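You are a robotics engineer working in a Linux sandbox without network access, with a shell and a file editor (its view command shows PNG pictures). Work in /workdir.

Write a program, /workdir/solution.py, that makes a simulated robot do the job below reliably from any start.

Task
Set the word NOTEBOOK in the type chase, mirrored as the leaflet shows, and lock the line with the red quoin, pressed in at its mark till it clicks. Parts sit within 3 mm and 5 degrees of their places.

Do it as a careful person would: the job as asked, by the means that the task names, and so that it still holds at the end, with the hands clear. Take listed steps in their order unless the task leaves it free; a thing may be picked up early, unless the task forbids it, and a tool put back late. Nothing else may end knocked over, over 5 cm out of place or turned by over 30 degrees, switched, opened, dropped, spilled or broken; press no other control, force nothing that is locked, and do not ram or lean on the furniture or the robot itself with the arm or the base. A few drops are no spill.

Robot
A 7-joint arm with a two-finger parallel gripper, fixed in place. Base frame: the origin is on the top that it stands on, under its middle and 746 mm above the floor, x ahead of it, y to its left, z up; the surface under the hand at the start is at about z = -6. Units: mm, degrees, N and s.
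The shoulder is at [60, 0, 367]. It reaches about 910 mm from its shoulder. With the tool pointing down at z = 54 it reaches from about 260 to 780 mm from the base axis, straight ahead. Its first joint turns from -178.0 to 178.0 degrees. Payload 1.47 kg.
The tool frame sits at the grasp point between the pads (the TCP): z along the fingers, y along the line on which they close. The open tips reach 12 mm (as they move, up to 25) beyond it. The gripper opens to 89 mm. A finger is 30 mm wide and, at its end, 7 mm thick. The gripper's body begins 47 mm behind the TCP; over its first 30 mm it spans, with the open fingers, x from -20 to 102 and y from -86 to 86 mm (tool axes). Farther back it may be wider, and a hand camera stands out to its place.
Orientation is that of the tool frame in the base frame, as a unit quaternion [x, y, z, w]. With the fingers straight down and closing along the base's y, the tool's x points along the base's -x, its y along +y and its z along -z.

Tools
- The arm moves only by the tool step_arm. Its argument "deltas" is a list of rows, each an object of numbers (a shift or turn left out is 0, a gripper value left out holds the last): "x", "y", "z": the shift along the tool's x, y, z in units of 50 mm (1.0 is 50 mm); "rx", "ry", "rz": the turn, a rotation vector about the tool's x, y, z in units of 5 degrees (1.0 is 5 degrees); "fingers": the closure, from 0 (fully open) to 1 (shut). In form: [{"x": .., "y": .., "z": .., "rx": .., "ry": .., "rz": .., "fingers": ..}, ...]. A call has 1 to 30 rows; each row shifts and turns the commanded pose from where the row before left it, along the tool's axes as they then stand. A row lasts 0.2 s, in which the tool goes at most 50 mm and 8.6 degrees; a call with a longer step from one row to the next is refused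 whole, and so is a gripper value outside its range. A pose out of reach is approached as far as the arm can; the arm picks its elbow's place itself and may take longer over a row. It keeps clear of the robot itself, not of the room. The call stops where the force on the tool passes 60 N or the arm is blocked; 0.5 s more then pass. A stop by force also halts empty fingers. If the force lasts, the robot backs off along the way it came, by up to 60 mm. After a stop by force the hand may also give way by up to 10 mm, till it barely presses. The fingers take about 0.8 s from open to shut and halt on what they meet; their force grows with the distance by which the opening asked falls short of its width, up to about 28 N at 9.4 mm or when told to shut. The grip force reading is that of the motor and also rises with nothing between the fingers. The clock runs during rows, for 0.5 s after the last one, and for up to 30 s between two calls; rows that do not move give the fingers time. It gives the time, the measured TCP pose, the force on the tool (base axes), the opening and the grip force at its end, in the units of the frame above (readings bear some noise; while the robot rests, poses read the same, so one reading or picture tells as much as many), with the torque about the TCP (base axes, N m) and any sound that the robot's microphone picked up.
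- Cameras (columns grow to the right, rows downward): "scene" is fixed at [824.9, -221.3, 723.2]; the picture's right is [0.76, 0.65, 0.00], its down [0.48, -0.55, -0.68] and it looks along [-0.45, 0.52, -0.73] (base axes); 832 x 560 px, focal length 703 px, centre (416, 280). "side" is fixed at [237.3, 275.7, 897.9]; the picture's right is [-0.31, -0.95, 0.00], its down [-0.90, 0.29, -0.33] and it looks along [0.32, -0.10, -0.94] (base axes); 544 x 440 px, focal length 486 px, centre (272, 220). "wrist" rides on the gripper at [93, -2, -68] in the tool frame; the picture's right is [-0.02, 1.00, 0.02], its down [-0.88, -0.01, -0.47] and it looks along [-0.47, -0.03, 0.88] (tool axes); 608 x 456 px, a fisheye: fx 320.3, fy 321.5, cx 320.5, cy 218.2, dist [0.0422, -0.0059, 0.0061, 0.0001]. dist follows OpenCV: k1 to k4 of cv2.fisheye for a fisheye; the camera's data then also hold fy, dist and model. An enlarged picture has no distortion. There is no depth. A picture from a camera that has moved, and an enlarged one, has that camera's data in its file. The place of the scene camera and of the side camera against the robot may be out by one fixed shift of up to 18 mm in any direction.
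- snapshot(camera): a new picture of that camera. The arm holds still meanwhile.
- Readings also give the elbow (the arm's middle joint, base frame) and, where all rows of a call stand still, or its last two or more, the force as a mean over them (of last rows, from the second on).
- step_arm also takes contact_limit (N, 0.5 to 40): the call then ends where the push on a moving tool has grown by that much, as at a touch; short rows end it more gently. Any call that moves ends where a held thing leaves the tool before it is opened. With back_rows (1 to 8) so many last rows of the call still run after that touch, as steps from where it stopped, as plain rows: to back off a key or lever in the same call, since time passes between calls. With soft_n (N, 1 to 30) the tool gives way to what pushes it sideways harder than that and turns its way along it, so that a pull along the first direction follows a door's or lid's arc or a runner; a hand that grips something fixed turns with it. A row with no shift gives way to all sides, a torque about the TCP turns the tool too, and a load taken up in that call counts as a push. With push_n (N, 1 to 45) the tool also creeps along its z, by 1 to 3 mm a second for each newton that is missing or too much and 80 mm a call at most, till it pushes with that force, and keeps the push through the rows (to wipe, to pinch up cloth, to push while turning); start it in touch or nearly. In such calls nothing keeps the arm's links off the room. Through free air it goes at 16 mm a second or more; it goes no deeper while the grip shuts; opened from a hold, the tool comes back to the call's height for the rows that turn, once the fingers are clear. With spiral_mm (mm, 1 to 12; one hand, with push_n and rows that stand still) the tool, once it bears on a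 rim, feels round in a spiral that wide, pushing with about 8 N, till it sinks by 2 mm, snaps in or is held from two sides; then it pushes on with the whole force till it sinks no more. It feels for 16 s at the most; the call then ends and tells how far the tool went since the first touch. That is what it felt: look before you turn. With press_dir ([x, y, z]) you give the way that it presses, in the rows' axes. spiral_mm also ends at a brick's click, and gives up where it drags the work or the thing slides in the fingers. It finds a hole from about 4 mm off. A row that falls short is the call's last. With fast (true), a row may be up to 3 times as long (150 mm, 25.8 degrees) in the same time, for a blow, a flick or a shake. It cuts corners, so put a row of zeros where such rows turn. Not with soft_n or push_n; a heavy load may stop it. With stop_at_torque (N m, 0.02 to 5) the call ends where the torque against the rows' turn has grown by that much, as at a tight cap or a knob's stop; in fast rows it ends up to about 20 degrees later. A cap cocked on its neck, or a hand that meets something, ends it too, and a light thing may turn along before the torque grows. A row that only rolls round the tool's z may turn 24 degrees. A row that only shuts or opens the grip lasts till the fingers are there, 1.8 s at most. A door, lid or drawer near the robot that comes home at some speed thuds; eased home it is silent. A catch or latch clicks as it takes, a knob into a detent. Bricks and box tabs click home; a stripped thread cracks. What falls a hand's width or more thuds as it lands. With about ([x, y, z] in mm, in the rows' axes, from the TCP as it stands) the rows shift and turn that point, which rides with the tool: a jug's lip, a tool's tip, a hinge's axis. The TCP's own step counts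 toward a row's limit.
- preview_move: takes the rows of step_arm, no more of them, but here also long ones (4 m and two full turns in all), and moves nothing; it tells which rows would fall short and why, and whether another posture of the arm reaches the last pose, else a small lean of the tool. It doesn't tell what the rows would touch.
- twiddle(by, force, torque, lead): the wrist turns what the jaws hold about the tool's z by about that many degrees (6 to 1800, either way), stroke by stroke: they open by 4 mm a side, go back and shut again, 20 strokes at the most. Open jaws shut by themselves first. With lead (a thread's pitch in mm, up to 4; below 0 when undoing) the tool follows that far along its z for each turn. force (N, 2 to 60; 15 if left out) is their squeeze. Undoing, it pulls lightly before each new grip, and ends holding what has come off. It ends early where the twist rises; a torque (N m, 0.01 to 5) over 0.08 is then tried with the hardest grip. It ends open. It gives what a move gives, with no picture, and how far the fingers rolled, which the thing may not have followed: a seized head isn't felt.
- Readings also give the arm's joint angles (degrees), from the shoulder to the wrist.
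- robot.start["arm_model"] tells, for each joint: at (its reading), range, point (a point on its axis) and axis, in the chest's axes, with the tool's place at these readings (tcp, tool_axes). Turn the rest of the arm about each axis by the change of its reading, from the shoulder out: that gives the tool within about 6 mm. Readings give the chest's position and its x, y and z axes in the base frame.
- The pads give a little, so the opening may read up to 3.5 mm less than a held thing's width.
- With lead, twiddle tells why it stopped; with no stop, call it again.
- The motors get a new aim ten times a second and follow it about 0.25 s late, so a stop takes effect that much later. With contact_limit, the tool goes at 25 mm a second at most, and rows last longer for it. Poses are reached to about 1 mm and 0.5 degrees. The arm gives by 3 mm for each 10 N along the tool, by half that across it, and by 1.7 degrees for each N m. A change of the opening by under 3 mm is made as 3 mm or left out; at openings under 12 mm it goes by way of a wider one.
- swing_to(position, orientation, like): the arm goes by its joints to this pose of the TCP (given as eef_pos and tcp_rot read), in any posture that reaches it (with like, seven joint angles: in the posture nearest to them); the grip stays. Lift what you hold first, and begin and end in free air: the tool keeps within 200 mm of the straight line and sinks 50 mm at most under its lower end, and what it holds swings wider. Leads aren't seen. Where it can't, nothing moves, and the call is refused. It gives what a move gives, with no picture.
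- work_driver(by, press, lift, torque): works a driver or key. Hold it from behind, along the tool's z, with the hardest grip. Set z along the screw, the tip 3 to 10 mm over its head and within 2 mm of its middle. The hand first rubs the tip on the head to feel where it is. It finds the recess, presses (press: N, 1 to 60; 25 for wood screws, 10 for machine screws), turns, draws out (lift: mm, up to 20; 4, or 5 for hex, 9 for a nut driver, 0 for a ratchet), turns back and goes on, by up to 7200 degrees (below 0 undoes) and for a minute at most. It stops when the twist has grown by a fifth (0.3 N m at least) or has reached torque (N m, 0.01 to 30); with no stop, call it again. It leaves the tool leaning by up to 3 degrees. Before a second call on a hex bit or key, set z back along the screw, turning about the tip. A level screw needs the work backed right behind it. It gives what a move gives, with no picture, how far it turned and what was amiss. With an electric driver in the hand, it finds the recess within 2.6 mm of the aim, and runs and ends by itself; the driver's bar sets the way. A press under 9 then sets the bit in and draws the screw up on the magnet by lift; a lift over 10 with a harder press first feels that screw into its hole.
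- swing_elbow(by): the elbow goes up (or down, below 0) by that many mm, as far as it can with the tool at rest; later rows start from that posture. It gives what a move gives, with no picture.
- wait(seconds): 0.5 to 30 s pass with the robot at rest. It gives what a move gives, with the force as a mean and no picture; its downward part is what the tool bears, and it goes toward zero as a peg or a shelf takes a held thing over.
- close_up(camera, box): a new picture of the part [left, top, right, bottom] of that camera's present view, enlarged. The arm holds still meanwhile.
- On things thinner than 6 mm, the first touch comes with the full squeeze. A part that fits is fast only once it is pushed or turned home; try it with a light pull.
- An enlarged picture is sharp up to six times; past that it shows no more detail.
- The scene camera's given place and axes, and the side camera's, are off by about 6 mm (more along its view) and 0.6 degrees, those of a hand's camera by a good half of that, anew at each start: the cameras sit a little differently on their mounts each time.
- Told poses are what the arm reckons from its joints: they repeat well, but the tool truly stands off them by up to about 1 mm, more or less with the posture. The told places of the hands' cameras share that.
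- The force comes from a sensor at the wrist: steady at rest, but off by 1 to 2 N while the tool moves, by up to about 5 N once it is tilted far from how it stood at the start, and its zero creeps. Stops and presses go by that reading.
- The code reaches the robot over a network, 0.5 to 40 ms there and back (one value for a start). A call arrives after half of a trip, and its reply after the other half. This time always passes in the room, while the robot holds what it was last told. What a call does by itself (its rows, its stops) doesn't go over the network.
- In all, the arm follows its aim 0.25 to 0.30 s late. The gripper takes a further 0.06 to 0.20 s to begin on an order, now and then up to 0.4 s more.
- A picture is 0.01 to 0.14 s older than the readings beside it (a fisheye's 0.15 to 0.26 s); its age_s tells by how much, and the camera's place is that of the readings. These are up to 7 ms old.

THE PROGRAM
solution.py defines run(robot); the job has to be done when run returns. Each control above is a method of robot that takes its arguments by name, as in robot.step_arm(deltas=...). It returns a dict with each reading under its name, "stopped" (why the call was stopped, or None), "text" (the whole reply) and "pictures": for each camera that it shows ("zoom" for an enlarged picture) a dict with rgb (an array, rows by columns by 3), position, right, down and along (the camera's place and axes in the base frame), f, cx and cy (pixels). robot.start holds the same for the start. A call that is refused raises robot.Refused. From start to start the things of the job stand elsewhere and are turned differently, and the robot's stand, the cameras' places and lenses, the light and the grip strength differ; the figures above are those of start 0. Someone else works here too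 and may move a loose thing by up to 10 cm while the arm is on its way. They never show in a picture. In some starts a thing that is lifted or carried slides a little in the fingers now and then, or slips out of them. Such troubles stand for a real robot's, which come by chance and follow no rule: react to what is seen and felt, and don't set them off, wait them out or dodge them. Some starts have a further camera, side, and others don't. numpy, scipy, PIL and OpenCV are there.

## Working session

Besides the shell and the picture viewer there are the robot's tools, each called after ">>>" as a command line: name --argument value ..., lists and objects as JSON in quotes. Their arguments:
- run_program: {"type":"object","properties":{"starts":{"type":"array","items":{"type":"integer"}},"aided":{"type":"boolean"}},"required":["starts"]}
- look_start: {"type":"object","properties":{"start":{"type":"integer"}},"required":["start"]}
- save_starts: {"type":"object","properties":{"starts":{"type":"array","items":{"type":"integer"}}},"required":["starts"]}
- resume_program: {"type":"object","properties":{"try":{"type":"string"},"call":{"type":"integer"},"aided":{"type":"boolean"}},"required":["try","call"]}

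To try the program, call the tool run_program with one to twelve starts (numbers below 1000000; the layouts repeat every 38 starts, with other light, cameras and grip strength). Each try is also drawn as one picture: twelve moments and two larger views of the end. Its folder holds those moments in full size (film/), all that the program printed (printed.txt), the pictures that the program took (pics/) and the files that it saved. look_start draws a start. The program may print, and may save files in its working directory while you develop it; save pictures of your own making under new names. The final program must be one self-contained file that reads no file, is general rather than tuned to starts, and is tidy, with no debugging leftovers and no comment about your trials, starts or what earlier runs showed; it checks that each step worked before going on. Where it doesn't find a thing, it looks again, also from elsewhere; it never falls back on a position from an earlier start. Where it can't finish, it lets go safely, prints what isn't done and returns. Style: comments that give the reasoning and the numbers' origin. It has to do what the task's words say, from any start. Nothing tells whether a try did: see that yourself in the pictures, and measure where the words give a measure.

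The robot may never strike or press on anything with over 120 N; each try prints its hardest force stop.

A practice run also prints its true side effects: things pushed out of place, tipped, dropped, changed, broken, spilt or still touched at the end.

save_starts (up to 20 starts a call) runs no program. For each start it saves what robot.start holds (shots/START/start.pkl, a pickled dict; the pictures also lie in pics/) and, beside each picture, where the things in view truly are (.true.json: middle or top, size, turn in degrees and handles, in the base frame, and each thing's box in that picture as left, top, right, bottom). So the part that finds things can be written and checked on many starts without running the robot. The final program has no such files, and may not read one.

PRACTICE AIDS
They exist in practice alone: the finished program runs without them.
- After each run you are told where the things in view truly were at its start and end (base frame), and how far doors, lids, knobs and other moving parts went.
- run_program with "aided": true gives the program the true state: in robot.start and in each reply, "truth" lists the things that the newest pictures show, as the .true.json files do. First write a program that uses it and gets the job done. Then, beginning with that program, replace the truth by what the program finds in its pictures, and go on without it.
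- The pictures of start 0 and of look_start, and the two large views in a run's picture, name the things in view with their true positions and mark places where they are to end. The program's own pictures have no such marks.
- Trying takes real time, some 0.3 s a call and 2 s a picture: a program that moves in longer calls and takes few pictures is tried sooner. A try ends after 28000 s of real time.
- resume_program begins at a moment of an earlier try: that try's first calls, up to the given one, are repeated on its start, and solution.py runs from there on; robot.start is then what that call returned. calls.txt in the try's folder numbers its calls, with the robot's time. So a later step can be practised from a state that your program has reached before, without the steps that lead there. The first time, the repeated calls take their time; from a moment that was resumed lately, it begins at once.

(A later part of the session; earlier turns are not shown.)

```bash
cd /workdir && cat src/70_grasp.py src/80_job.py
```

```text
# ------------------------------------------------------------------ grasps

HOVER = 50.0            # from this far above a piece the camera sees it, and swings clear all pieces
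RELEASE = 5.0           # the least change of the opening that surely frees a piece
ROOMY = 11.0            # the same where there is room to spare
LEANS = ticks(62.5, 2.5)        # of the hand about its closing line; beyond these its body meets the table


def risk(gap):
    """Cost of passing something at that gap; the hand arrives within about 0.6 mm of its aim."""
    return np.where(gap > 0.6, 1.5 * np.exp(-np.maximum(gap, 0) / 0.8), np.inf)


def strain(R):
    """Cost of leaning the hand, which brings its body and camera near the table."""
    return 1.5 * (1 + R[:, 2, 2]) ** 2


class Holds:
    """A stack of ways to hold a piece: tool poses in its frame, the width gripped and the area under a pad."""

    def __init__(self, piece, p, R):
        self.piece, self.p, self.R = piece, p, R
        across = abs(R[:, :, 1]).argmax(1)
        self.width = 2 * piece.bulk.half[across]
        self.area = np.zeros(len(p))
        grid = np.array(list(itertools.product(np.linspace(-1, 1, 41)[1::2], repeat=2)), np.float32)
        for axis in set(across):
            face = np.insert(grid, axis, 0, axis=1) * piece.half.astype(np.float32)
            these = across == axis
            x, z = (R[these, :, k].astype(np.float32) @ face.T - (p * R[:, :, k]).sum(1)[these, None] for k in (0, 2))
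            # The rubber ends a millimetre or two short of the finger's outline.
            cover = np.clip(np.minimum(14 - abs(x), TIP - 1.5 - z) + 0.5, 0, 1)
            self.area[these] = cover.mean(1) * 4 * piece.half.prod() / piece.half[axis]

    @classmethod
    def all_for(cls, piece):
        """Across any two faces, at any lean that keeps the hand above it, deep or shallow, centred or not."""
        sides = [*turn('z', [0, 90, 180, 270]), *turn('x', [90, 270])]
        R = np.concatenate([side @ turn('y', np.arange(0, 360, 5)) for side in sides])
        R = R[(piece.pose.R @ R)[:, 2, 2] < -0.25]
        depths = np.arange(-9, piece.half[2] - 4, 0.75)
        places = np.array([(x, 0, TIP + z) for x in ticks(13, 1) for z in depths])
        middle = abs(R[:, None, :, 1]) * piece.pose.local(piece.bulk.pose.p)
        holds = cls(piece, (middle - places @ R.transpose(0, 2, 1)).reshape(-1, 3), np.repeat(R, len(places), 0))
        return holds[holds.area > 50]

    def __getitem__(self, which):
        part = copy.copy(self)
        part.p, part.R, part.width, part.area = self.p[which], self.R[which], self.width[which], self.area[which]
        return part

    def tools(self, pose):
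        return pose(self.p), pose.R @ self.R

    def gaps(self, arm, pose, obstacles, spare):
        """The hand's gap to the obstacles with the piece at pose, while the fingers open by spare."""
        p, R = self.tools(pose)
        obstacles = [box for box in obstacles if box.distance(pose.p) < 260]
        gap = np.zeros(len(p))
        for width in set(self.width):
            these = self.width == width
            gap[these] = arm.hand_gap(p[these], R[these], obstacles, (width - 2, width + spare))
        return gap

    def rests(self, arm):
        """Cost and TCP height for putting the piece down, for each hold and each of the LEANS.

        The wide pads cannot turn a narrow letter by a full quarter without meeting the table. So
        it may be let go on its edge, well short of its tipping point, and settle onto its foot.
        """
        R, probe = turn('y', 180 + LEANS), Box(Pose(-1050 * UP), [1000] * 3)
        hand = 50 - arm.hand_gap(np.zeros((len(R), 3)), R, [probe], (15, 33))
        up = R[:, 2] @ self.R.transpose(0, 2, 1)
        load = abs(up) @ self.piece.half + (up * self.p[:, None]).sum(-1)
        bearing = abs(up) / self.piece.footing          # it will rest on the face where this is greatest
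        tipping = np.divide(*np.moveaxis(np.sort(bearing)[..., 1:], -1, 0))
        turns_left = np.where(bearing.argmax(-1) == 2, 1 - np.sign(up[..., 2]), 1)
        fall = np.maximum(hand + 1 - load, 0)
        return 3 * turns_left + 2 * tipping ** 2 + 4 * tipping ** 6 + 0.7 * fall + strain(R), load + fall


@dataclasses.dataclass
class Grasp:
    square: Pose            # the piece's pose if it were square to the pads, as it mostly is
    hold: Pose              # the tool in that frame
    opening: float
    goal: Pose              # its place in the chase, or None if it has to be put down on the way
    cost: float


def onward_costs(bench, holds, goals, obstacles):
    """For each hold, the cost of bringing the piece to each of the goals, and (last row) by way of the table."""
    arm, weak = bench.arm, 60 / np.minimum(holds.area, 220)
    costs = []
    for goal in goals:
        # In the channel the fingers have room only over the rails.
        able = (abs(holds.R[:, 1, 1]) > 0.9) & (holds.R[:, 2, 2] < -0.5)
        costs.append(np.full(len(weak), np.inf))
        costs[-1][able] = (weak + 1 + holds.R[:, 2, 2])[able] + risk(holds[able].gaps(arm, goal, obstacles, RELEASE) + 0.3)
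    # Putting it down adds a move, and the last move still has to follow.
    return np.array(costs + [weak + holds.rests(arm)[0].min(1) + 1.6])


def plan_grasps(bench, piece, goals, skew):
    """Workable grasps, best first, with the hand turned by skew degrees from square to the piece."""
    arm, obstacles = bench.arm, bench.obstacles(but=piece)
    pose = Pose(piece.pose.p, turn('z', skew) @ piece.pose.R)
    holds = Holds.all_for(piece.at(pose))
    diagonal = 2 * piece.half.max() * np.sin(np.radians(abs(skew)))
    tight = risk(holds.gaps(arm, pose, obstacles, diagonal + RELEASE) - 0.3) + 0.2
    holds, tight = holds[np.isfinite(tight)], tight[np.isfinite(tight)]
    if not len(tight):
        return []
    roomy = risk(holds.gaps(arm, pose, obstacles, diagonal + ROOMY) - 0.3)
    opening = holds.width + diagonal + np.where(roomy < tight, ROOMY, RELEASE)
    off_centre = abs((holds.p * holds.R[:, :, 0]).sum(1)) / 300
    costs = np.minimum(tight, roomy) + off_centre + strain(pose.R @ holds.R) + onward_costs(bench, holds, goals, obstacles)
    lean = np.unique(holds.R.round(3).reshape(-1, 9), axis=0, return_inverse=True)[1].ravel()
    grasps = []
    for goal, cost in zip([*goals, None], costs):
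        order = np.argsort(cost)[:np.isfinite(cost).sum()]
        best = order[np.unique(lean[order], return_index=True)[1]]      # the best hold at each lean
        if len(best):
            total = cost[best] + 0.1 * arm.postures(*holds[best].tools(pose), obstacles)[1]
            total += 0.1 * arm.postures(*holds[best].tools(goal), obstacles)[1] if goal else 0.1
            grasps += [Grasp(pose, Pose(holds.p[i], holds.R[i]), opening[i], goal, each)
                       for i, each in zip(best, total) if np.isfinite(each)]
    return sorted(grasps, key=lambda grasp: grasp.cost)


def plan_rests(bench, held):
    """Tool poses that put a piece held so (in the tool's frame) on the table before the chase, best first."""
    arm, obstacles = bench.arm, bench.obstacles()
    spots = bench.ground(np.array([(x, y, 0) for x in range(-160, 301, 20) for y in (-140, -170, -200, -230)]))
    room = np.minimum(np.min([box.distance(spots + 15 * UP) for box in STAND + bench.strangers + bench.pieces], 0), 110)
    # The farther the fingers are to point outward, the farther from the base the spot has to be.
    spots = spots[[np.argmin(abs(norm(spots[:, :2]) - radius) / 2 + abs(bench.chase.local(spots)[:, 1] + 170) / 5 - room)
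                   for radius in (450, 530, 610)]]
    hold = held.pose.inverse()
    (cost,), (height,) = Holds(held, hold.p[None], hold.R[None]).rests(arm)
    bands = np.digitize(LEANS, (-44, -24, 24, 44))
    leans = [np.where(bands == band, cost, np.inf).argmin() for band in set(bands)]
    lean, yaw, spot = np.transpose(list(itertools.product(leans, range(0, 360, 30), range(len(spots)))))
    p, R = spots[spot] + np.outer(height[lean], UP), turn('z', yaw) @ turn('y', 180 + LEANS[lean])
    total = cost[lean] + 0.1 * spot + 0.3 * arm.postures(p, R, obstacles)[1]
    total[arm.hand_gap(p, R, obstacles, (arm.opening, arm.opening + 12)) < 0.5] = np.inf
    return [Pose(p[i], R[i]) for i in np.argsort(total)[:np.isfinite(total).sum()]]


# ------------------------------------------------------------------ the job

PARTS = [*WORD, QUOIN]      # in the leaflet's order: from the far end of the chase toward the red mark


def sits(piece, place):
    """Within the 3 mm and 5 degrees allowed, less the error of measuring; the quoin may stand proud till pressed."""
    slack = [2.5, 2, 9 if piece.kind == QUOIN else 2]
    return (abs(place.local(piece.pose.p)) < slack).all() and place.angle_to(piece.pose) < 4.5


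def span(load):
    """The width of a piece, given in the tool's frame, between the pads."""
    return 2 * abs(load.pose.R[1]) @ load.bulk.half


class Compositor:
    """Sets one part after another, and looks again whenever a step has not worked out."""

    def __init__(self, robot):
        self.arm = Arm(robot)
        self.bench = Bench(self.arm)
        self.locked = False

    # -------------------------------------------------------------- the line

    def places(self, index):
        """The poses in which that part is rightly set."""
        if PARTS[index] == QUOIN:
            x, height = -sum(map(WIDTH.get, WORD)) / 2, QUOIN_SIZE[2]       # the middle of the gap that is left
        else:
            x, height = CHANNEL[0] - sum(map(WIDTH.get, WORD[:index])) - WIDTH[WORD[index]] / 2, BODY
        place = self.bench.chase @ Pose(self.bench.scale * np.array([x, 0, height / 2 - CHANNEL_DEPTH]))
        return [place @ Pose(R=turn('z', yaw)) for yaw in ((0, 180) if PARTS[index] in SYMMETRIC else (0,))]

    def line(self):
        """The pieces that are set, up to the first that is not."""
        line = []
        for index, kind in enumerate(PARTS):
            line += [piece for piece in self.bench.pieces
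                     if piece.kind == kind and any(sits(piece, place) for place in self.places(index))][:1]
            if len(line) == index:
                break
        return line

    def proofread(self):
        """Measures the whole line anew from above."""
        bench = self.bench
        if self.line():
            view = bench.look(bench.chase.p, 95, [bench.chase([x, y, 215]) for x in (0, -50, 50) for y in (-50, -100)])
            if view is None:
                raise Trouble('the line cannot be seen')
            for piece in self.line():
                if bench.recheck(piece, view) is None:
                    bench.find_near(piece)

    def upset_spares(self):
        """Spare letters that were tipped, or twisted where they stand, as by a piece that fell on them."""
        homes = self.bench.homes
        return [piece for piece in self.bench.pieces if piece.kind in homes and (
            not piece.upright or norm(piece.pose.p - homes[piece.kind].p) < 20 < piece.pose.angle_to(homes[piece.kind]))]

    def check_spares(self):
        bench = self.bench
        for piece in [piece for piece in bench.pieces if piece.kind in bench.homes]:
            for view in bench.look_from(piece.pose.p, bearing_of(piece.pose.p), (25, 12, 38)):
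                if bench.recheck(piece, view) is None:
                    bench.find_near(piece)

    # -------------------------------------------------------------- picking and placing

    def approach(self, piece, goals):
        """Brings the hand over the piece for the best grasp that can be carried out; gives it and the way up."""
        arm, bench = self.arm, self.bench
        for skew in (0, 12, -12, 24, -24):      # held by two edges, it can at least be brought into the open
            for grasp in plan_grasps(bench, piece, [] if skew else goals, skew)[:24]:
                tool = grasp.square @ grasp.hold
                along_pads = unit(UP - tool.R[:, 1] * tool.R[2, 1])
                way = arm.way_up(tool, along_pads, HOVER, bench.obstacles(but=piece), grasp.opening)
                if way is not None and arm.travel(tool.shifted(way), bench.airspace()) and arm.can_follow([tool]):
                    return grasp, way
        raise OutOfReach(f'no way to grip {piece.name}')

    def pick(self, piece, goals):
        """Takes the piece up; gives that one of the goals which this hold can reach, or None."""
        arm, bench = self.arm, self.bench
        grasp, way = self.approach(piece, goals)
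        arm.set_opening(grasp.opening)
        seen = bench.recheck(piece, arm.close_up(piece.pose.p, 38))
        if seen is None:
            raise Trouble(f'{piece.name} is not where it was')
        if norm(seen.pose.p - piece.pose.p) > 2 or seen.pose.angle_to(piece.pose) > 4:
            raise Moved()
        tool = seen.pose @ piece.pose.inverse() @ grasp.square @ grasp.hold
        bench.forget(seen)
        arm.slide(tool.shifted(0.75 * way))
        if arm.slide(tool, 5, contact_limit=6) and norm(arm.tool.p - tool.p) > 1.5:
            raise Trouble('the fingers met something on their way down')
        arm.set_opening(0)
        # Fingers that came askew may or may not have turned it square. The pads give by up to 3.5 mm.
        load = min(piece.at(grasp.hold.inverse()), piece.at(tool.inverse() @ seen.pose),
                   key=lambda load: abs(span(load) - 1 - arm.opening))
        if not -4 < arm.opening - span(load) < 2:
            arm.set_opening(grasp.opening)
            raise Trouble(f'the fingers did not shut squarely on {piece.name}')
        arm.load = load
        self.lift()
        return grasp.goal

    def lift(self):
        """Raises hand and load till they are clear above the set type."""
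        arm, bench = self.arm, self.bench
        rise = 22 - arm.hand_gap(arm.aim.p[None], arm.aim.R[None], [bench.layer(40)], load=arm.load)[0]
        if rise > 7:
            free = arm.aim.shifted(6 * UP)      # out of a tray's pocket
            way = arm.way_up(free, UP, rise - 6, STAND, arm.opening, arm.load)
            if way is None or way[:2].any():
                arm.slide(free, 3)
            if way is not None and arm.slide(free.shifted(way), 12):
                raise Trouble('the hand did not get clear')

    def measure_load(self):
        """Looks at how the piece sits between the pads; True if it has slid or turned there."""
        arm, before = self.arm, self.arm.load.pose
        view = arm.close_up(arm.tool(before.p), 36)
        if arm.opening < 8:
            raise Trouble(f'{arm.load.name} slipped out of the fingers')
        sure, seen = find_again(arm.load.at(arm.tool @ before), view, arm.tool.R @ turn('x', 90), 14, 36)
        if sure < SURE - 0.1:
            raise Trouble(f'{arm.load.name} cannot be made out in the fingers')
        pose = arm.tool.inverse() @ seen.pose
        # The flat pads allow only a slide along them and a turn about their normal.
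        slide, swivel = (pose.p - before.p) * [1, 0, 1], spin_of(pose.R @ before.R.T)[1]
        arm.load = arm.load.at(Pose(before.p + slide, turn('y', swivel) @ before.R))
        return abs(swivel) > 4 or norm(slide) > 1.5

    def release(self, piece, spare):
        """Lets go of the load, which should then rest as piece does; gives it as it is seen."""
        arm, bench = self.arm, self.bench
        arm.set_opening(span(arm.load) + spare)
        arm.load = None
        bench.note(piece)
        arm.slide(arm.aim.shifted(HOVER * UP), 12)
        seen = bench.recheck(piece, arm.close_up(piece.pose.p, 38))
        return seen if seen and seen.kind else bench.find_near(seen or piece)

    def put_down(self, look=True):
        """Rests the load on free table, as nearly upright as this hold allows."""
        arm, bench = self.arm, self.bench
        for _ in range(4):
            for tool in plan_rests(bench, arm.load)[:60:3]:
                if arm.travel(tool.shifted((HOVER + 10) * UP), bench.airspace()) and arm.can_follow([tool]):
                    break
            else:
                raise Trouble(f'no place to put {arm.load.name} down')
            if not (look and self.measure_load()):
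                break
        piece = arm.load.at(tool @ arm.load.pose).levelled()
        piece.pose.p[2] = bench.ground.p[2] + abs(piece.pose.R[2]) @ piece.half
        arm.slide(tool.shifted(40 * UP))
        if arm.slide(tool.shifted(3 * UP), 5, contact_limit=6) and arm.tool.p[2] > tool.p[2] + 8:
            raise Trouble(f'{piece.name} did not get down to the table')
        arm.slide(tool.shifted(-4 * UP), 1, contact_limit=3)
        self.release(piece, ROOMY)

    def insert(self, place):
        """Lowers the load into its place and pushes a letter up to the line; False if the hold won't do."""
        arm, bench, kind = self.arm, self.bench, self.arm.load.kind
        along, across, _ = bench.chase.R.T
        if not arm.travel((place @ arm.load.pose.inverse()).shifted(42 * UP), bench.airspace()):
            return False
        self.measure_load()
        tool = place @ arm.load.pose.inverse()
        gap = arm.hand_gap(tool.p[None], tool.R[None], bench.obstacles(), (arm.opening, arm.opening + RELEASE))[0]
        if gap < -0.3 or not arm.can_follow([tool.shifted(28 * UP), tool]):
            return False
        lead = 3 if kind in WORD else 0         # a letter goes down clear of its neighbour
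        arm.slide(tool.shifted(28 * UP - lead * along))
        for aside in (0, 1, -1):
            entry = tool.shifted(aside * across - lead * along)
            if not arm.slide(entry.shifted((CHANNEL_DEPTH + 4) * UP), 4, contact_limit=8):
                arm.slide(entry.shifted(-2 * UP), 1.3, contact_limit=6)
            arm.settle()
            proud = arm.tool.p[2] - tool.p[2]
            # Stopped this far under the rails' top, it is inside; it may have slid in the fingers on the way.
            if proud < CHANNEL_DEPTH - 4:
                break
            arm.slide(arm.aim.shifted(5 * UP))
        else:
            raise Trouble(f'{kind} does not go down into its place')
        if lead:
            arm.slide(tool.shifted(1.5 * along + aside * across + (proud + 0.3) * UP), 0.8, contact_limit=4)
        seen = self.release(arm.load.at(place.shifted(proud * UP) if kind == QUOIN else place), RELEASE)
        if not sits(seen, place):
            raise Trouble(f'{kind} does not sit in its place')
        return True

    def press_quoin(self, quoin):
        """Presses on the quoin's head with the shut fingertips, harder and harder, till it clicks."""
        arm, bench, home = self.arm, self.bench, self.places(len(WORD))[0]
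        tool = bench.hover_upright(quoin.pose(quoin.half * UP) + (TIP + 25) * UP).shifted(-25 * UP)
        arm.set_opening(0)
        arm.slide(tool.shifted(5 * UP), 5, contact_limit=6)
        arm.slide(tool.shifted(-10 * UP), 1, contact_limit=4)
        for force in (10, 20, 30, 38, 45, 45):      # push fits take up to 42 N
            arm.call('step_arm', deltas=[{}] * 6, push_n=force)
            if arm.clicked:
                break
        arm.aim = arm.tool
        proud = arm.tool.p[2] - TIP - quoin.half[2] - home.p[2]
        arm.slide(tool.shifted(30 * UP))
        bench.note(quoin.at(Pose([*quoin.pose.p[:2], home.p[2] + max(proud, 0)], quoin.pose.R)))
        self.locked = arm.clicked and proud < 2
        if not self.locked:
            raise Trouble('the quoin did not click home')

    # -------------------------------------------------------------- the sequence

    def advance(self, kind, goals):
        """Makes one move toward bringing a piece of that kind to one of the goals."""
        bench, line = self.bench, self.line()
        loose = sorted((piece for piece in bench.pieces if piece not in line),
                       key=lambda piece: norm(piece.pose.p - bench.chase.p))
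        on_chase = [piece for piece in loose if bench.rails.distance(piece.pose.p - 20 * UP) < 3]
        if self.locked:         # nothing is pulled out of a locked line
            loose, on_chase = [piece for piece in loose if piece not in on_chase], []
        wanted = [piece for piece in loose if piece.kind == kind]
        choice = on_chase or wanted + [piece for piece in loose if piece.kind is None]
        if not choice:
            raise Trouble(f'{kind} was not found')
        # Failing those, another part of the job may be in the hand's way.
        beside = [piece for piece in loose if piece.kind in PARTS and 0 < norm(piece.pose.p - choice[0].pose.p) < 60]
        for piece in choice + beside:
            try:
                place = self.pick(piece, goals if piece in wanted else [])
            except OutOfReach:
                continue
            except Moved:
                return
            self.arm.clicked = False
            if place is None or not self.insert(place):
                self.put_down()
            elif len(self.line()) == len(WORD):
                self.proofread()        # once the quoin is in, no letter can be mended
            return
        bench.forget(choice[0])
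        raise Trouble(f'no way to grip {choice[0].name}')

    def let_go(self):
        """Frees the hand after a trouble: what it still holds goes down on the table."""
        arm = self.arm
        if arm.load:
            arm.set_opening(0)
            if arm.opening < 8:
                arm.load = None
        self.lift()
        if arm.load:
            try:
                self.measure_load()
            except Trouble:
                self.put_down(look=False)
            else:
                self.put_down()

    def retire(self):
        """Leaves the hand empty and clear of the work."""
        arm = self.arm
        with contextlib.suppress(Trouble):
            self.let_go()
        if arm.load:        # with no better place for it, it goes straight down till it touches
            arm.slide(arm.aim.shifted((self.bench.ground.p - arm.aim.p) * UP), 3, contact_limit=3)
            arm.set_opening(arm.opening + RELEASE)
            arm.load = None
            self.lift()

    def step(self):
        """Does the next thing that is needed; True once all is done and checked."""
        line, upset = self.line(), self.upset_spares()
        if not self.locked and len(line) < len(PARTS):
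            self.advance(PARTS[len(line)], self.places(len(line)))
        elif not self.locked:
            self.press_quoin(line[-1])
        elif upset:
            self.advance(upset[0].kind, [self.bench.homes[upset[0].kind]])
        else:
            self.check_spares()
            self.proofread()
            if len(self.line()) < len(PARTS):
                raise Trouble('the locked line does not look right')
            return not self.upset_spares()
        return False

    def work(self):
        troubles, unsure = 0, True
        self.bench.find_chase()
        for _ in range(60):     # nine parts of up to three moves each, and as many again for mishaps
            try:
                if unsure:
                    self.let_go()
                    self.proofread()
                    self.bench.survey(troubles)
                    unsure = False
                if self.step():
                    return
            except Trouble as trouble:
                troubles, unsure = troubles + 1, True
                if troubles > 12:
                    raise
                print(f'Looking again: {trouble}.')
        raise Trouble('too many moves')


def run(robot):
    compositor = Compositor(robot)
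    try:
        compositor.work()
        print('NOTEBOOK is set and the quoin has clicked home.')
    except Trouble as trouble:
        left = PARTS[len(compositor.line()):] + ['pressing the quoin home'] * (not compositor.locked)
        print(f'Gave up: {trouble}. Not done: {", ".join(left) or "putting a spare letter back"}.')
        compositor.retire()
```

```bash
cd /workdir && cat src/40_pieces.py src/20_view.py
```

```text
# ------------------------------------------------------------------ type and quoin

# A piece's frame: origin in the middle of its body, axes as the chase's once it is set.
# Sizes and glyph shapes are measured in calibrated close-ups, at the chase's nominal scale.
WORD, QUOIN = 'NOTEBOOK', 'quoin'
WIDTH = {'N': 17.0, 'O': 18.5, 'T': 15.4, 'E': 13.7, 'B': 16.1, 'K': 17.7, 'A': 19.3, 'D': 20.0, 'L': 12.8, 'P': 14.2}
DEPTH, BODY, RELIEF = 21.1, 21.5, 1.9
QUOIN_SIZE, TAPER = (16.0, 20.7, 36.0), (3.0, 7.0)
SYMMETRIC = ('N', 'O', QUOIN)           # these look and fit the same after half a turn
GLYPH_STEP = 0.1


@functools.cache
def glyph(letter):
    """The mirrored glyph as a mask over +-16 mm, columns along x and rows along y."""
    x, y = np.meshgrid(ticks(16, GLYPH_STEP), ticks(16, GLYPH_STEP))
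    w, h, t = WIDTH[letter] / 2 - 1.4, 8.25, 2.6

    def bar(low, left=-w):
        return (y > low) & (y < low + t) & (x > left)

    def slant(x0, y0, x1, y1, across):
        return (abs(x - x0 - (y - y0) * (x1 - x0) / (y1 - y0)) < across / 2) & ((y - y0) * (y - y1) <= 0)

    def bowl(low, high, left, run, right=99):
        dx, dy, b = np.maximum(np.maximum(left + run - x, x - right + run), 0), y - (low + high) / 2, (high - low) / 2
        return (np.hypot(dx / run, dy / b) < 1) & (np.hypot(dx / (run - t), dy / (b - t)) > 1)

    stem = x > w - t
    shape = {'N': lambda: stem | (x < t - w) | slant(-5.8, -h, 5.8, h, 3.4),
             'O': lambda: bowl(-h, h, -w, w, w),
             'T': lambda: bar(h - t) | (abs(x) < t / 2),
             'E': lambda: stem | bar(-h) | bar(-1.0, -3.7) | bar(h - t),
             'B': lambda: stem | bowl(-0.85, h, -5.4, 4.55) | bowl(-h, 1.75, -w, 5.0),
             'K': lambda: stem | slant(-6.2, h, 5.2, -1.4, 4.3) | slant(-6.4, -h, 0.4, 0.4, 3.4),
             'A': lambda: slant(-6.8, -h, 0, h, 2.9) | slant(6.8, -h, 0, h, 2.9) | bar(-4.5, -4.5) & (x < 4.5),
             'D': lambda: stem | bowl(-h, h, -w, h),
             'L': lambda: stem | bar(-h),
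             'P': lambda: stem | bowl(-2.3, h, -w, 5.3)}[letter]()
    return (shape & (abs(x) < w) & (abs(y) < h)).astype(np.float32)


@functools.cache
def glyph_outline(letter):
    """Points along the glyph's outline, about a millimetre apart, and the outline's direction."""
    points, along = [], []
    for contour in cv2.findContours(glyph(letter).astype(np.uint8), cv2.RETR_LIST, cv2.CHAIN_APPROX_NONE)[0]:
        line = np.pad(contour[::-1, 0] * GLYPH_STEP - 16, ((0, 0), (0, 1)))
        ahead, behind = unit(np.roll(line, -5, 0) - line), unit(line - np.roll(line, 5, 0))
        keep = np.flatnonzero((ahead * behind).sum(1) > 0.9)[::10]
        along.append(unit(ahead + behind)[keep])
        points.append(line[keep] + np.cross(along[-1], UP) * GLYPH_STEP / 2)
    return np.vstack(points), np.vstack(along)


@functools.cache
def glyph_pattern(letter, yaw, step):
    """The turned glyph and its face, for correlating with a flat picture of that step."""
    x, y = np.meshgrid(ticks(13, step), ticks(13, step))
    local = (np.dstack([x, y, 0 * x]) @ turn('z', yaw))[..., :2]
    pattern = sample(cv2.GaussianBlur(glyph(letter), (0, 0), 0.6 * step / GLYPH_STEP), (local + 16) / GLYPH_STEP)
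    return pattern, (abs(local) < [WIDTH[letter] / 2 - 0.3, DEPTH / 2 - 0.6]).all(-1)


def glyph_cue(rgb):
    """The glyph is brighter than its face, above all in red and green."""
    return np.log(rgb[..., :2].mean(-1) + 15)


def prism_edges(profile, half_depth, count):
    """Points on the edges of an anticlockwise (x, z) profile drawn out along y.

    With each point come the edge's direction and the normals of the two faces that meet there.
    """
    corners = np.insert(np.array(profile, float), 1, 0, axis=1)
    following, y = np.roll(corners, -1, 0), np.array([0.0, 1.0, 0.0])
    normals = unit(np.cross(y, following - corners))
    edges = [(a - half_depth * y, a + half_depth * y, m, n) for a, m, n in zip(corners, np.roll(normals, 1, 0), normals)]
    edges += [(a + side * half_depth * y, b + side * half_depth * y, n, side * y)
              for a, b, n in zip(corners, following, normals) for side in BOTH]
    a, b, m, n = np.repeat(np.array(edges), count, 0).transpose(1, 0, 2)
    share = np.tile((np.arange(count) + 1) / (count + 1), len(edges))[:, None]
    return a + share * (b - a), unit(b - a), np.stack([m, n], 1)


class Piece(Box):
    """A letter, the quoin, or (kind None) a block whose face has not been read."""

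    def __init__(self, kind, pose, scale, half=None):
        if half is None:
            half = scale * np.array(QUOIN_SIZE if kind == QUOIN else (WIDTH[kind], DEPTH, BODY)) / 2
        super().__init__(pose, half)
        self.kind, self.scale = kind, scale

    def at(self, pose):
        return Piece(self.kind, pose, self.scale, self.half)

    @property
    def name(self):
        return self.kind or 'a block'

    @property
    def face(self):
        """The plane of the glyph's top."""
        return self.pose @ Pose([0, 0, self.half[2] + RELIEF * self.scale])

    @property
    def bulk(self):
        """The room it takes, with the glyph's relief."""
        extra = UP * (0 if self.kind == QUOIN else RELIEF * self.scale / 2)
        return Box(self.pose @ Pose(extra), self.half + extra)

    @property
    def upright(self):
        return self.pose.R[2, 2] > np.cos(np.radians(8))

    @property
    def footing(self):
        """Half sizes for judging which way it tips: the quoin's foot is tapered."""
        return self.half - [TAPER[0] * (self.kind == QUOIN), 0, 0]

    def levelled(self):
        """Turned about its middle so that the face on which it would come to rest is level."""
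        axis = (abs(self.pose.R[2]) / self.footing).argmax()
        top = self.pose.R[:, axis] * np.sign(self.pose.R[2, axis])
        return self.at(Pose(self.pose.p, Rotation.align_vectors([UP], [top])[0].as_matrix() @ self.pose.R))

    def edges(self):
        x, y, z = self.half - [0.09, 0.09, 0]       # bevelled edges show that much inside the true size
        dx, dz = np.multiply(TAPER, self.scale)
        foot = [(-x, dz - z), (dx - x, -z), (x - dx, -z), (x, dz - z)] if self.kind == QUOIN else [(-x, -z), (x, -z)]
        return prism_edges([*foot, (x, z), (-x, z)], y, 10)

    def facing(self, view):
        return unit(view.pose.p - self.face.p) @ self.pose.R[:, 2]

    def likeness(self, view):
        """How well the picture shows this glyph at this very place, from -1 to 1."""
        step = 0.5
        rgb, _ = view.flat(self.face, 13 * self.scale, 13 * self.scale, step * self.scale)
        pattern, face = glyph_pattern(self.kind, 0, step)
        # Seen aslant, the relief's flanks show, and so does whatever lies beyond the face: both are left out.
        sight, grid = self.face.local(view.pose.p), np.indices(face.shape).T
        deeper = [grid - share * RELIEF / step * sight[:2] / sight[2] for share in (0.25, 0.5, 0.75, 1)]
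        bare = (np.max([sample(pattern, at) for at in deeper], 0) < 0.3) & (sample(np.float32(face), deeper[-1]) > 0.5)
        return float(correlate(glyph_cue(rgb), pattern, bare | (pattern > 0.5), floor=0.05)[0, 0])


def match_glyphs(view, plane, half, scale, yaws, letters=WIDTH, step=0.7):
    """The best place of each letter's glyph on a plane within +-half: (score, letter, pose), best first."""
    rgb, _ = view.flat(plane, (half + 13) * scale, (half + 13) * scale, step * scale)
    image, found = glyph_cue(rgb), {}
    for letter, yaw in itertools.product(letters, yaws):
        score = correlate(image, *glyph_pattern(letter, yaw, step), floor=0.08)
        _, top, _, place = cv2.minMaxLoc(score)
        if top > found.get(letter, (-2,))[0]:
            shift = (np.array(place) - len(score) // 2) * step * scale
            found[letter] = (top, letter, plane @ Pose([*shift, 0], turn('z', yaw)))
    return sorted(found.values(), key=lambda match: -match[0])


def fit_piece(piece, views, frame=np.eye(3), spread=(3, 3, 3, 8, 8, 8)):
    """Fits the piece's edges to the pictures; gives it and the share of its edges borne out.

    spread tells how freely it may shift along and turn about the axes of frame.
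    """
    points, along, normals = piece.edges()
    spread = np.array(spread, float)

    def placed(x):
        return Pose(piece.pose.p + frame @ x[:3], spin(frame @ x[3:]) @ piece.pose.R)

    def seek(view, pose, reach):
        sight = unit(pose.local(view.pose.p) - points)
        shown = (normals @ sight[..., None]).max((1, 2)) > 0.12
        parts = [(points[shown], along[shown], None, 0.025)]
        if piece.kind in WIDTH and piece.at(pose).facing(view) > 0.3:
            line, way = glyph_outline(piece.kind)
            line = line * piece.scale + UP * (piece.half[2] + RELIEF * piece.scale)
            # Where the relief's flank shows, it is unclear which of its two edges is found.
            clean = np.cross(way, UP) @ unit(pose.local(view.pose.p)) < 0.12
            parts.append((line[clean], way[clean], glyph_cue, 0.1))
        for model, way, cue, least in parts:
            free = ~view.hidden(pose(model))
            if free.any():
                yield view, model[free], (*find_edges(view, pose(model[free]), way[free] @ pose.R.T, reach, cue), least)

    def residuals(x):
        pose = placed(x)
        return np.concatenate([[], *(misfit(view, pose(model), *edges) for view, model, edges in found)])

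    x = np.zeros(6)
    for reach in (2.2, 1.2, 0.7, 0.5):
        found = [part for view in views for part in seek(view, placed(x), reach)]
        for _ in range(2):
            x = robust_step(residuals, x, 0 * x, spread, 0.35 * reach)
    return piece.at(placed(x)), (abs(residuals(x)) < 0.35).sum() / max(sum(len(model) for _, model, _ in found), 15)


class EdgeMap:
    """For twelve directions, each pixel's distance (mm) from the nearest edge that runs that way."""

    def __init__(self, view, around):
        self.view = view
        self.shrink = min(1.0, 3.5 / view.px_per_mm(around))
        rgb = cv2.resize(view.rgb, None, fx=self.shrink, fy=self.shrink, interpolation=cv2.INTER_AREA)
        self.rgb = cv2.GaussianBlur(rgb, (0, 0), 0.9)
        dx, dy = (cv2.Sobel(np.sqrt(self.rgb + 8), cv2.CV_32F, *order) for order in ((1, 0), (0, 1)))
        size = np.sqrt((dx ** 2 + dy ** 2).sum(-1))
        angle = 0.5 * np.arctan2(2 * (dx * dy).sum(-1), (dx ** 2 - dy ** 2).sum(-1))
        # The thresholds lie some three and five times over the grain of a plain surface.
        edges = cv2.Canny(*((100 * size * f(angle)).astype(np.int16) for f in (np.cos, np.sin)), 90, 170, L2gradient=True) > 0
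        self.distance = np.array([
            cv2.distanceTransform((~(edges & (np.cos(2 * (angle - k * np.pi / 12)) > 0.87))).astype(np.uint8), cv2.DIST_L2, 3)
            for k in range(12)]).clip(0, 1000) / (self.shrink * view.px_per_mm(around))

    def index(self, points):
        pixels = (self.view.project(points) + 0.5) * self.shrink
        column, row = np.moveaxis(np.clip(pixels, 0, np.array(self.rgb.shape[1::-1]) - 1).astype(int), -1, 0)
        return row, column

    def score(self, p, R, half, soft, colour):
        """For a stack of cuboids: how near their visible edges are to the picture's, plus their faces' colour."""
        points, along, normals = prism_edges([(-1, -1), (1, -1), (1, 1), (-1, 1)], 1, 3)
        to_world = half[:, :, None] * R.transpose(0, 2, 1)
        sight = unit(((self.view.pose.p - p)[:, None] @ R)[:, 0])
        shown = np.clip(8 * (normals @ sight.T).max(1).T, 0, 1)
        way = self.view.project(p[:, None] + R.transpose(0, 2, 1)) - self.view.project(p)[:, None]
        direction = np.round(np.arctan2(way[..., 0], -way[..., 1]) * 12 / np.pi).astype(int)[:, abs(along).argmax(1)] % 12
        near = 1 / (1 + (self.distance[(direction, *self.index(p[:, None] + points @ to_world))] / soft) ** 2)
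        inside = colour(self.rgb[self.index(p[:, None] + 0.7 * points[1::3] @ to_world)])
        return (near * shown).sum(1) / shown.sum(1) + 0.3 * inside.mean(1)


def brassy(rgb):
    return np.clip(warmth(rgb) / 0.5, 0, 1)


def reddish(rgb):
    return np.clip(redness(rgb) / 0.3, 0, 1)


def search_cuboid(views, around, sizes, colour, level):
    """The cuboid near around that best explains the pictures, by an annealed random search.

    sizes are the least and greatest half sizes; with level, it rests on one of its faces.
    """
    maps, rng, n = [EdgeMap(view, around) for view in views], np.random.default_rng(0), 12000
    p, half = around + rng.normal(size=(n, 3)) * [6, 6, 4], rng.uniform(*sizes, size=(n, 3))
    R = turn('z', rng.uniform(0, 180, n)) @ np.array([np.eye(3), turn('x', 90), turn('y', 90)])[rng.integers(3, size=n)]
    if not level:
        R = Rotation.random(n, random_state=0).as_matrix()
    for soft, kept in zip(np.geomspace(2.5, 0.4, 14), np.geomspace(400, 8, 14).astype(int)):
        score = np.mean([edges.score(p, R, half, soft, colour) for edges in maps], 0)
        # Each brood sends on only its best, so that rival solutions stay alive for a while.
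        best = np.arange(0, len(p), 12) + score.reshape(-1, 12).argmax(1)
        best = np.repeat(best[np.argsort(-score[best])[:kept]], 12)
        p, R, half, top = p[best], R[best], half[best], score[best[0]]
        noise = rng.normal(size=(3, len(p), 3)) * 0.5 * soft * (np.arange(len(p)) % 12 > 0)[:, None]
        p, half = p + noise[0], np.clip(half + noise[1] / 2, *sizes)
        R = spin(5 * noise[2] * (UP if level else 1)) @ R
    return Box(Pose(p[0], R[0]), half[0]), top


def certainty(piece, support, views):
    """From 0 to 1: how well edges and glyph bear a fitted piece out. Right fits give over 0.7."""
    views = [view for view in views if piece.kind in WIDTH and piece.facing(view) > 0.35]
    if not views:
        return support
    weights = [piece.facing(view) - 0.3 for view in views]
    return (support + np.average([piece.likeness(view) for view in views], weights=weights)) / 2


def best_fit(guesses, views, **options):
    """Fits each guess; gives the certainty of the best and that piece."""
    fits = [fit_piece(guess, views, **options) for guess in guesses]
    return max([(0.0, None)] + [(certainty(*fit, views), fit[0]) for fit in fits], key=lambda fit: fit[0])


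def letters_under(face, letter, scale):
    """Letters that the word doesn't need have sizes of their own."""
    return [Piece(letter, face @ Pose([0, 0, -size * (BODY / 2 + RELIEF)]), size)
            for size in ([scale] if letter in WORD else [0.94, 0.98, 1.02, 1.06])]


def standing_letters(views, spot, table, scale):
    """Guesses for an upright letter near the spot: read in the steepest view, its height from the others."""
    steepest = max(views, key=lambda view: unit(view.pose.p - spot)[2])
    guesses = []
    for score, letter, face in match_glyphs(steepest, Pose(spot + 11 * UP), 17, scale, range(0, 360, 10))[:3]:
        if score > 0.6:
            sight = steepest.pose.p - face.p
            # It may stand on anything from the table to the rails.
            heights = table + scale * (BODY + RELIEF) + np.arange(-3, 36, 1.0)
            faces = [face.shifted(sight * (z - face.p[2]) / sight[2]) for z in heights]
            face = max(faces, key=lambda face: sum(letters_under(face, letter, scale)[-1].likeness(view) for view in views))
            guesses += letters_under(face, letter, scale)
    return guesses


def block_sides(block, scale):
    """The four ways in which a cuboid with its width along x can be a letter."""
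    return [Piece(None, block.pose @ Pose(R=turn('x', roll)), scale, block.half) for roll in range(0, 360, 90)]


def block_letters(block, views, scale):
    """Guesses for the letter on whichever side of the cuboid shows a glyph."""
    guesses = []
    for side in block_sides(block, scale):
        view = max(views, key=side.facing)
        if side.facing(view) > 0.4:
            for score, letter, face in match_glyphs(view, side.face, 3, scale, (0, 180), step=0.5)[:3]:
                if score > 0.5:
                    guesses += letters_under(Pose(side.face.p, face.R), letter, scale)
    return guesses


def find_cuboid(views, spot, scale, red):
    """The best cuboid of the quoin's or a letter's size near the spot, or None. Real ones score about 1."""
    sizes = [QUOIN_SIZE] * 2 if red else [(width, DEPTH, DEPTH) for width in (12.5, 20.5)]
    block, score = max((search_cuboid(views, spot, scale * np.array(sizes) / 2, reddish if red else brassy, level)
                        for level in (True, False)), key=lambda found: found[1])
    return block if score > 0.72 else None


def find_again(piece, view, frame, shift, twist):
    """The piece's certainty and pose, after it may have slid and turned that much in the xy plane of frame."""
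    spread = (3, 3, 0.2, 0.3, 0.3, 8)
    found = best_fit([piece], [view], frame=frame, spread=spread)
    if found[0] > 0.78:
        return found
    x, y, angle = (grid.ravel() for grid in np.meshgrid(ticks(shift, 1), ticks(shift, 1), ticks(twist, 3)))
    p, R = piece.pose.p + np.column_stack([x, y, 0 * x]) @ frame.T, spin(np.outer(angle, frame[:, 2])) @ piece.pose.R
    score = EdgeMap(view, piece.pose.p).score(p, R, np.tile(piece.half, (len(p), 1)), 0.8, reddish if piece.kind == QUOIN else brassy)
    fits = [found]
    for _ in range(8):
        i = (score - abs(angle) / 500).argmax()
        fits.append(best_fit([piece.at(Pose(p[i], R[i]))], [view], frame=frame, spread=spread))
        score[(norm(p - p[i]) < 3) & (abs(angle - angle[i]) < 10)] = 0
    # In one picture a cuboid turned toward the eye can look much like one turned away: a large turn needs better proof.
    return max(fits, key=lambda fit: fit[0] - piece.pose.angle_to(fit[1].pose) / 150)


def quoin_ends(block, scale):
    return [Piece(QUOIN, block.pose @ Pose(R=turn('x', roll)), scale) for roll in (0, 180)]


# ------------------------------------------------------------------ pictures

class View:
    """A picture with its camera; mount corrects the told place of the camera, in its own axes."""

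    def __init__(self, picture, mount=np.zeros(6)):
        self.rgb = np.asarray(picture['rgb'], np.float32)
        axes = np.column_stack([picture[k] for k in ('right', 'down', 'along')])
        self.told = Pose(picture['position'], Rotation.from_matrix(axes).as_matrix())
        self.pose = self.told.nudged(mount)
        self.f = np.array([picture['f'], picture.get('fy', picture['f'])])
        self.centre = np.array([picture['cx'], picture['cy']]) - 0.5
        self.dist = picture['dist'] if picture.get('model') == 'fisheye' else None
        self.size = np.array(self.rgb.shape[1::-1])
        self.screens = []       # Boxes known to be in the picture, which hide what is behind them

    def project(self, points, camera=None):
        c = (camera or self.pose).local(points)
        if self.dist is None:
            return c[..., :2] / np.maximum(c[..., 2:], 1.0) * self.f + self.centre
        t = np.arctan2(norm(c[..., :2]), c[..., 2])
        t = t * (1 + sum(k * t ** (2 * i + 2) for i, k in enumerate(self.dist)))
        return unit(c[..., :2]) * t[..., None] * self.f + self.centre

    def rays(self, pixels):
        """Directions of sight, for pictures without distortion."""
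        xy = (np.asarray(pixels, float) - self.centre) / self.f
        return unit(np.concatenate([xy, np.ones_like(xy[..., :1])], -1)) @ self.pose.R.T

    def at_height(self, pixels, z):
        d = self.rays(pixels)
        return self.pose.p + d * (z - self.pose.p[2]) / np.minimum(d[..., 2:], -1e-3)

    def holds(self, pixels, margin=0):
        return ((pixels >= margin) & (pixels <= self.size - 1 - margin)).all(-1)

    def hidden(self, points):
        return np.any([~self.holds(self.project(points))] + [box.hides(self.pose.p, points, 0.3) for box in self.screens], 0)

    def px_per_mm(self, point):
        return self.f[0] / max(self.pose.local(point)[2], 1.0)

    def flat(self, plane, half_x, half_y, step):
        """The picture laid on a pose's xy plane (columns along x, rows along y), and where it reaches."""
        x, y = np.meshgrid(ticks(half_x, step), ticks(half_y, step))
        pixels = self.project(plane(np.dstack([x, y, 0 * x])))
        blur = 0.35 * step * self.f[0] / norm(plane.p - self.pose.p)
        low = np.clip(pixels.min((0, 1)) - 10, 0, self.size - 2).astype(int)
        high = np.clip(pixels.max((0, 1)) + 10, low + 2, self.size).astype(int)
        part = self.rgb[low[1]:high[1], low[0]:high[0]]
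        return sample(cv2.GaussianBlur(part, (0, 0), max(blur, 0.2)), pixels - low), self.holds(pixels)


def ticks(half, step):
    n = int(round(half / step))
    return np.arange(-n, n + 1) * step


def sample(image, pixels):
    """Bilinear look-up at a rows x columns x 2 array of pixel places."""
    return cv2.remap(image, pixels.astype(np.float32), None, cv2.INTER_LINEAR, borderMode=cv2.BORDER_REPLICATE)


# Colour cues are ratios or logarithms, so that the light's strength drops out; the added
# constants keep the grain of dark pixels from counting.
def lightness(rgb):
    return np.log(rgb.mean(-1) + 15)


def redness(rgb):
    return (rgb[..., 0] - rgb[..., 1]) / (rgb[..., 0] + rgb[..., 1] + 20)


def warmth(rgb):
    return (rgb[..., 0] - rgb[..., 2]) / (rgb[..., 0] + rgb[..., 2] + 20)


def find_edges(view, points, along, reach, cue=None):
    """Seeks the picture's edge within reach (mm) across each model point.

    With a cue, the edge has to fall in it toward the outside of an anticlockwise outline;
    without, any change of colour will do. Gives pixel places, normals and the steps' sizes.
    """
    pixels = view.project(points)
    tangent = unit(view.project(points + 0.5 * along) - pixels)
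    normal = tangent[:, ::-1] * [-1, 1]
    span = max(3, int(reach * view.px_per_mm(points.mean(0))))
    offsets = np.arange(-span - 2, span + 3)
    line = pixels[:, None] + offsets[:, None] * normal[:, None]
    colours = np.mean([sample(view.rgb, line + k * tangent[:, None]) for k in (-3, -1.5, 0, 1.5, 3)], 0)
    profile = np.sqrt(colours + 8) / 5 if cue is None else cue(colours)[..., None]
    step = (profile[:, :-4] + profile[:, 1:-3] - profile[:, 3:-1] - profile[:, 4:]) / 2
    step = norm(step) if cue is None else step[..., 0]
    peak = (step[:, 1:-1] >= step[:, :-2]) & (step[:, 1:-1] >= step[:, 2:])
    merit = np.sqrt(np.maximum(step[:, 1:-1], 0)) * peak * (1 - 0.5 * (offsets[3:-3] / span) ** 2)
    best, row = merit.argmax(1) + 1, np.arange(len(points))
    a, b, c = step[row, best - 1], step[row, best], step[row, best + 1]
    shift = offsets[best + 2] + np.clip(0.5 * (c - a) / np.maximum(2 * b - a - c, 1e-6), -1, 1)
    found = pixels + shift[:, None] * normal
    return found, normal, b * (merit.max(1) > 0) * view.holds(found, 4) * view.holds(pixels, 4)


def misfit(view, points, found, normal, size, least, camera=None):
    """How far (mm) the points lie off those of the edges found for them whose size is over least."""
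    return ((view.project(points, camera) - found) * normal).sum(1)[size > least] / view.px_per_mm(points.mean(0))


def robust_step(residuals, x, prior, spread, soft):
    """Gauss-Newton with Cauchy weights of width soft; prior +- spread holds the unknowns."""
    r0 = residuals(x)
    h = 1e-2 * np.minimum(spread, 1.0)
    J = np.column_stack([(residuals(x + d) - r0) / hi for d, hi in zip(np.diag(h), h)])
    dx = np.zeros_like(x)
    for _ in range(6):
        w = 1 / (soft ** 2 + (r0 + J @ dx) ** 2)
        dx = -np.linalg.solve((J.T * w) @ J + np.diag(spread ** -2.0),
                              (J.T * w) @ r0 + (x - prior) / spread ** 2)
    return x + dx
```

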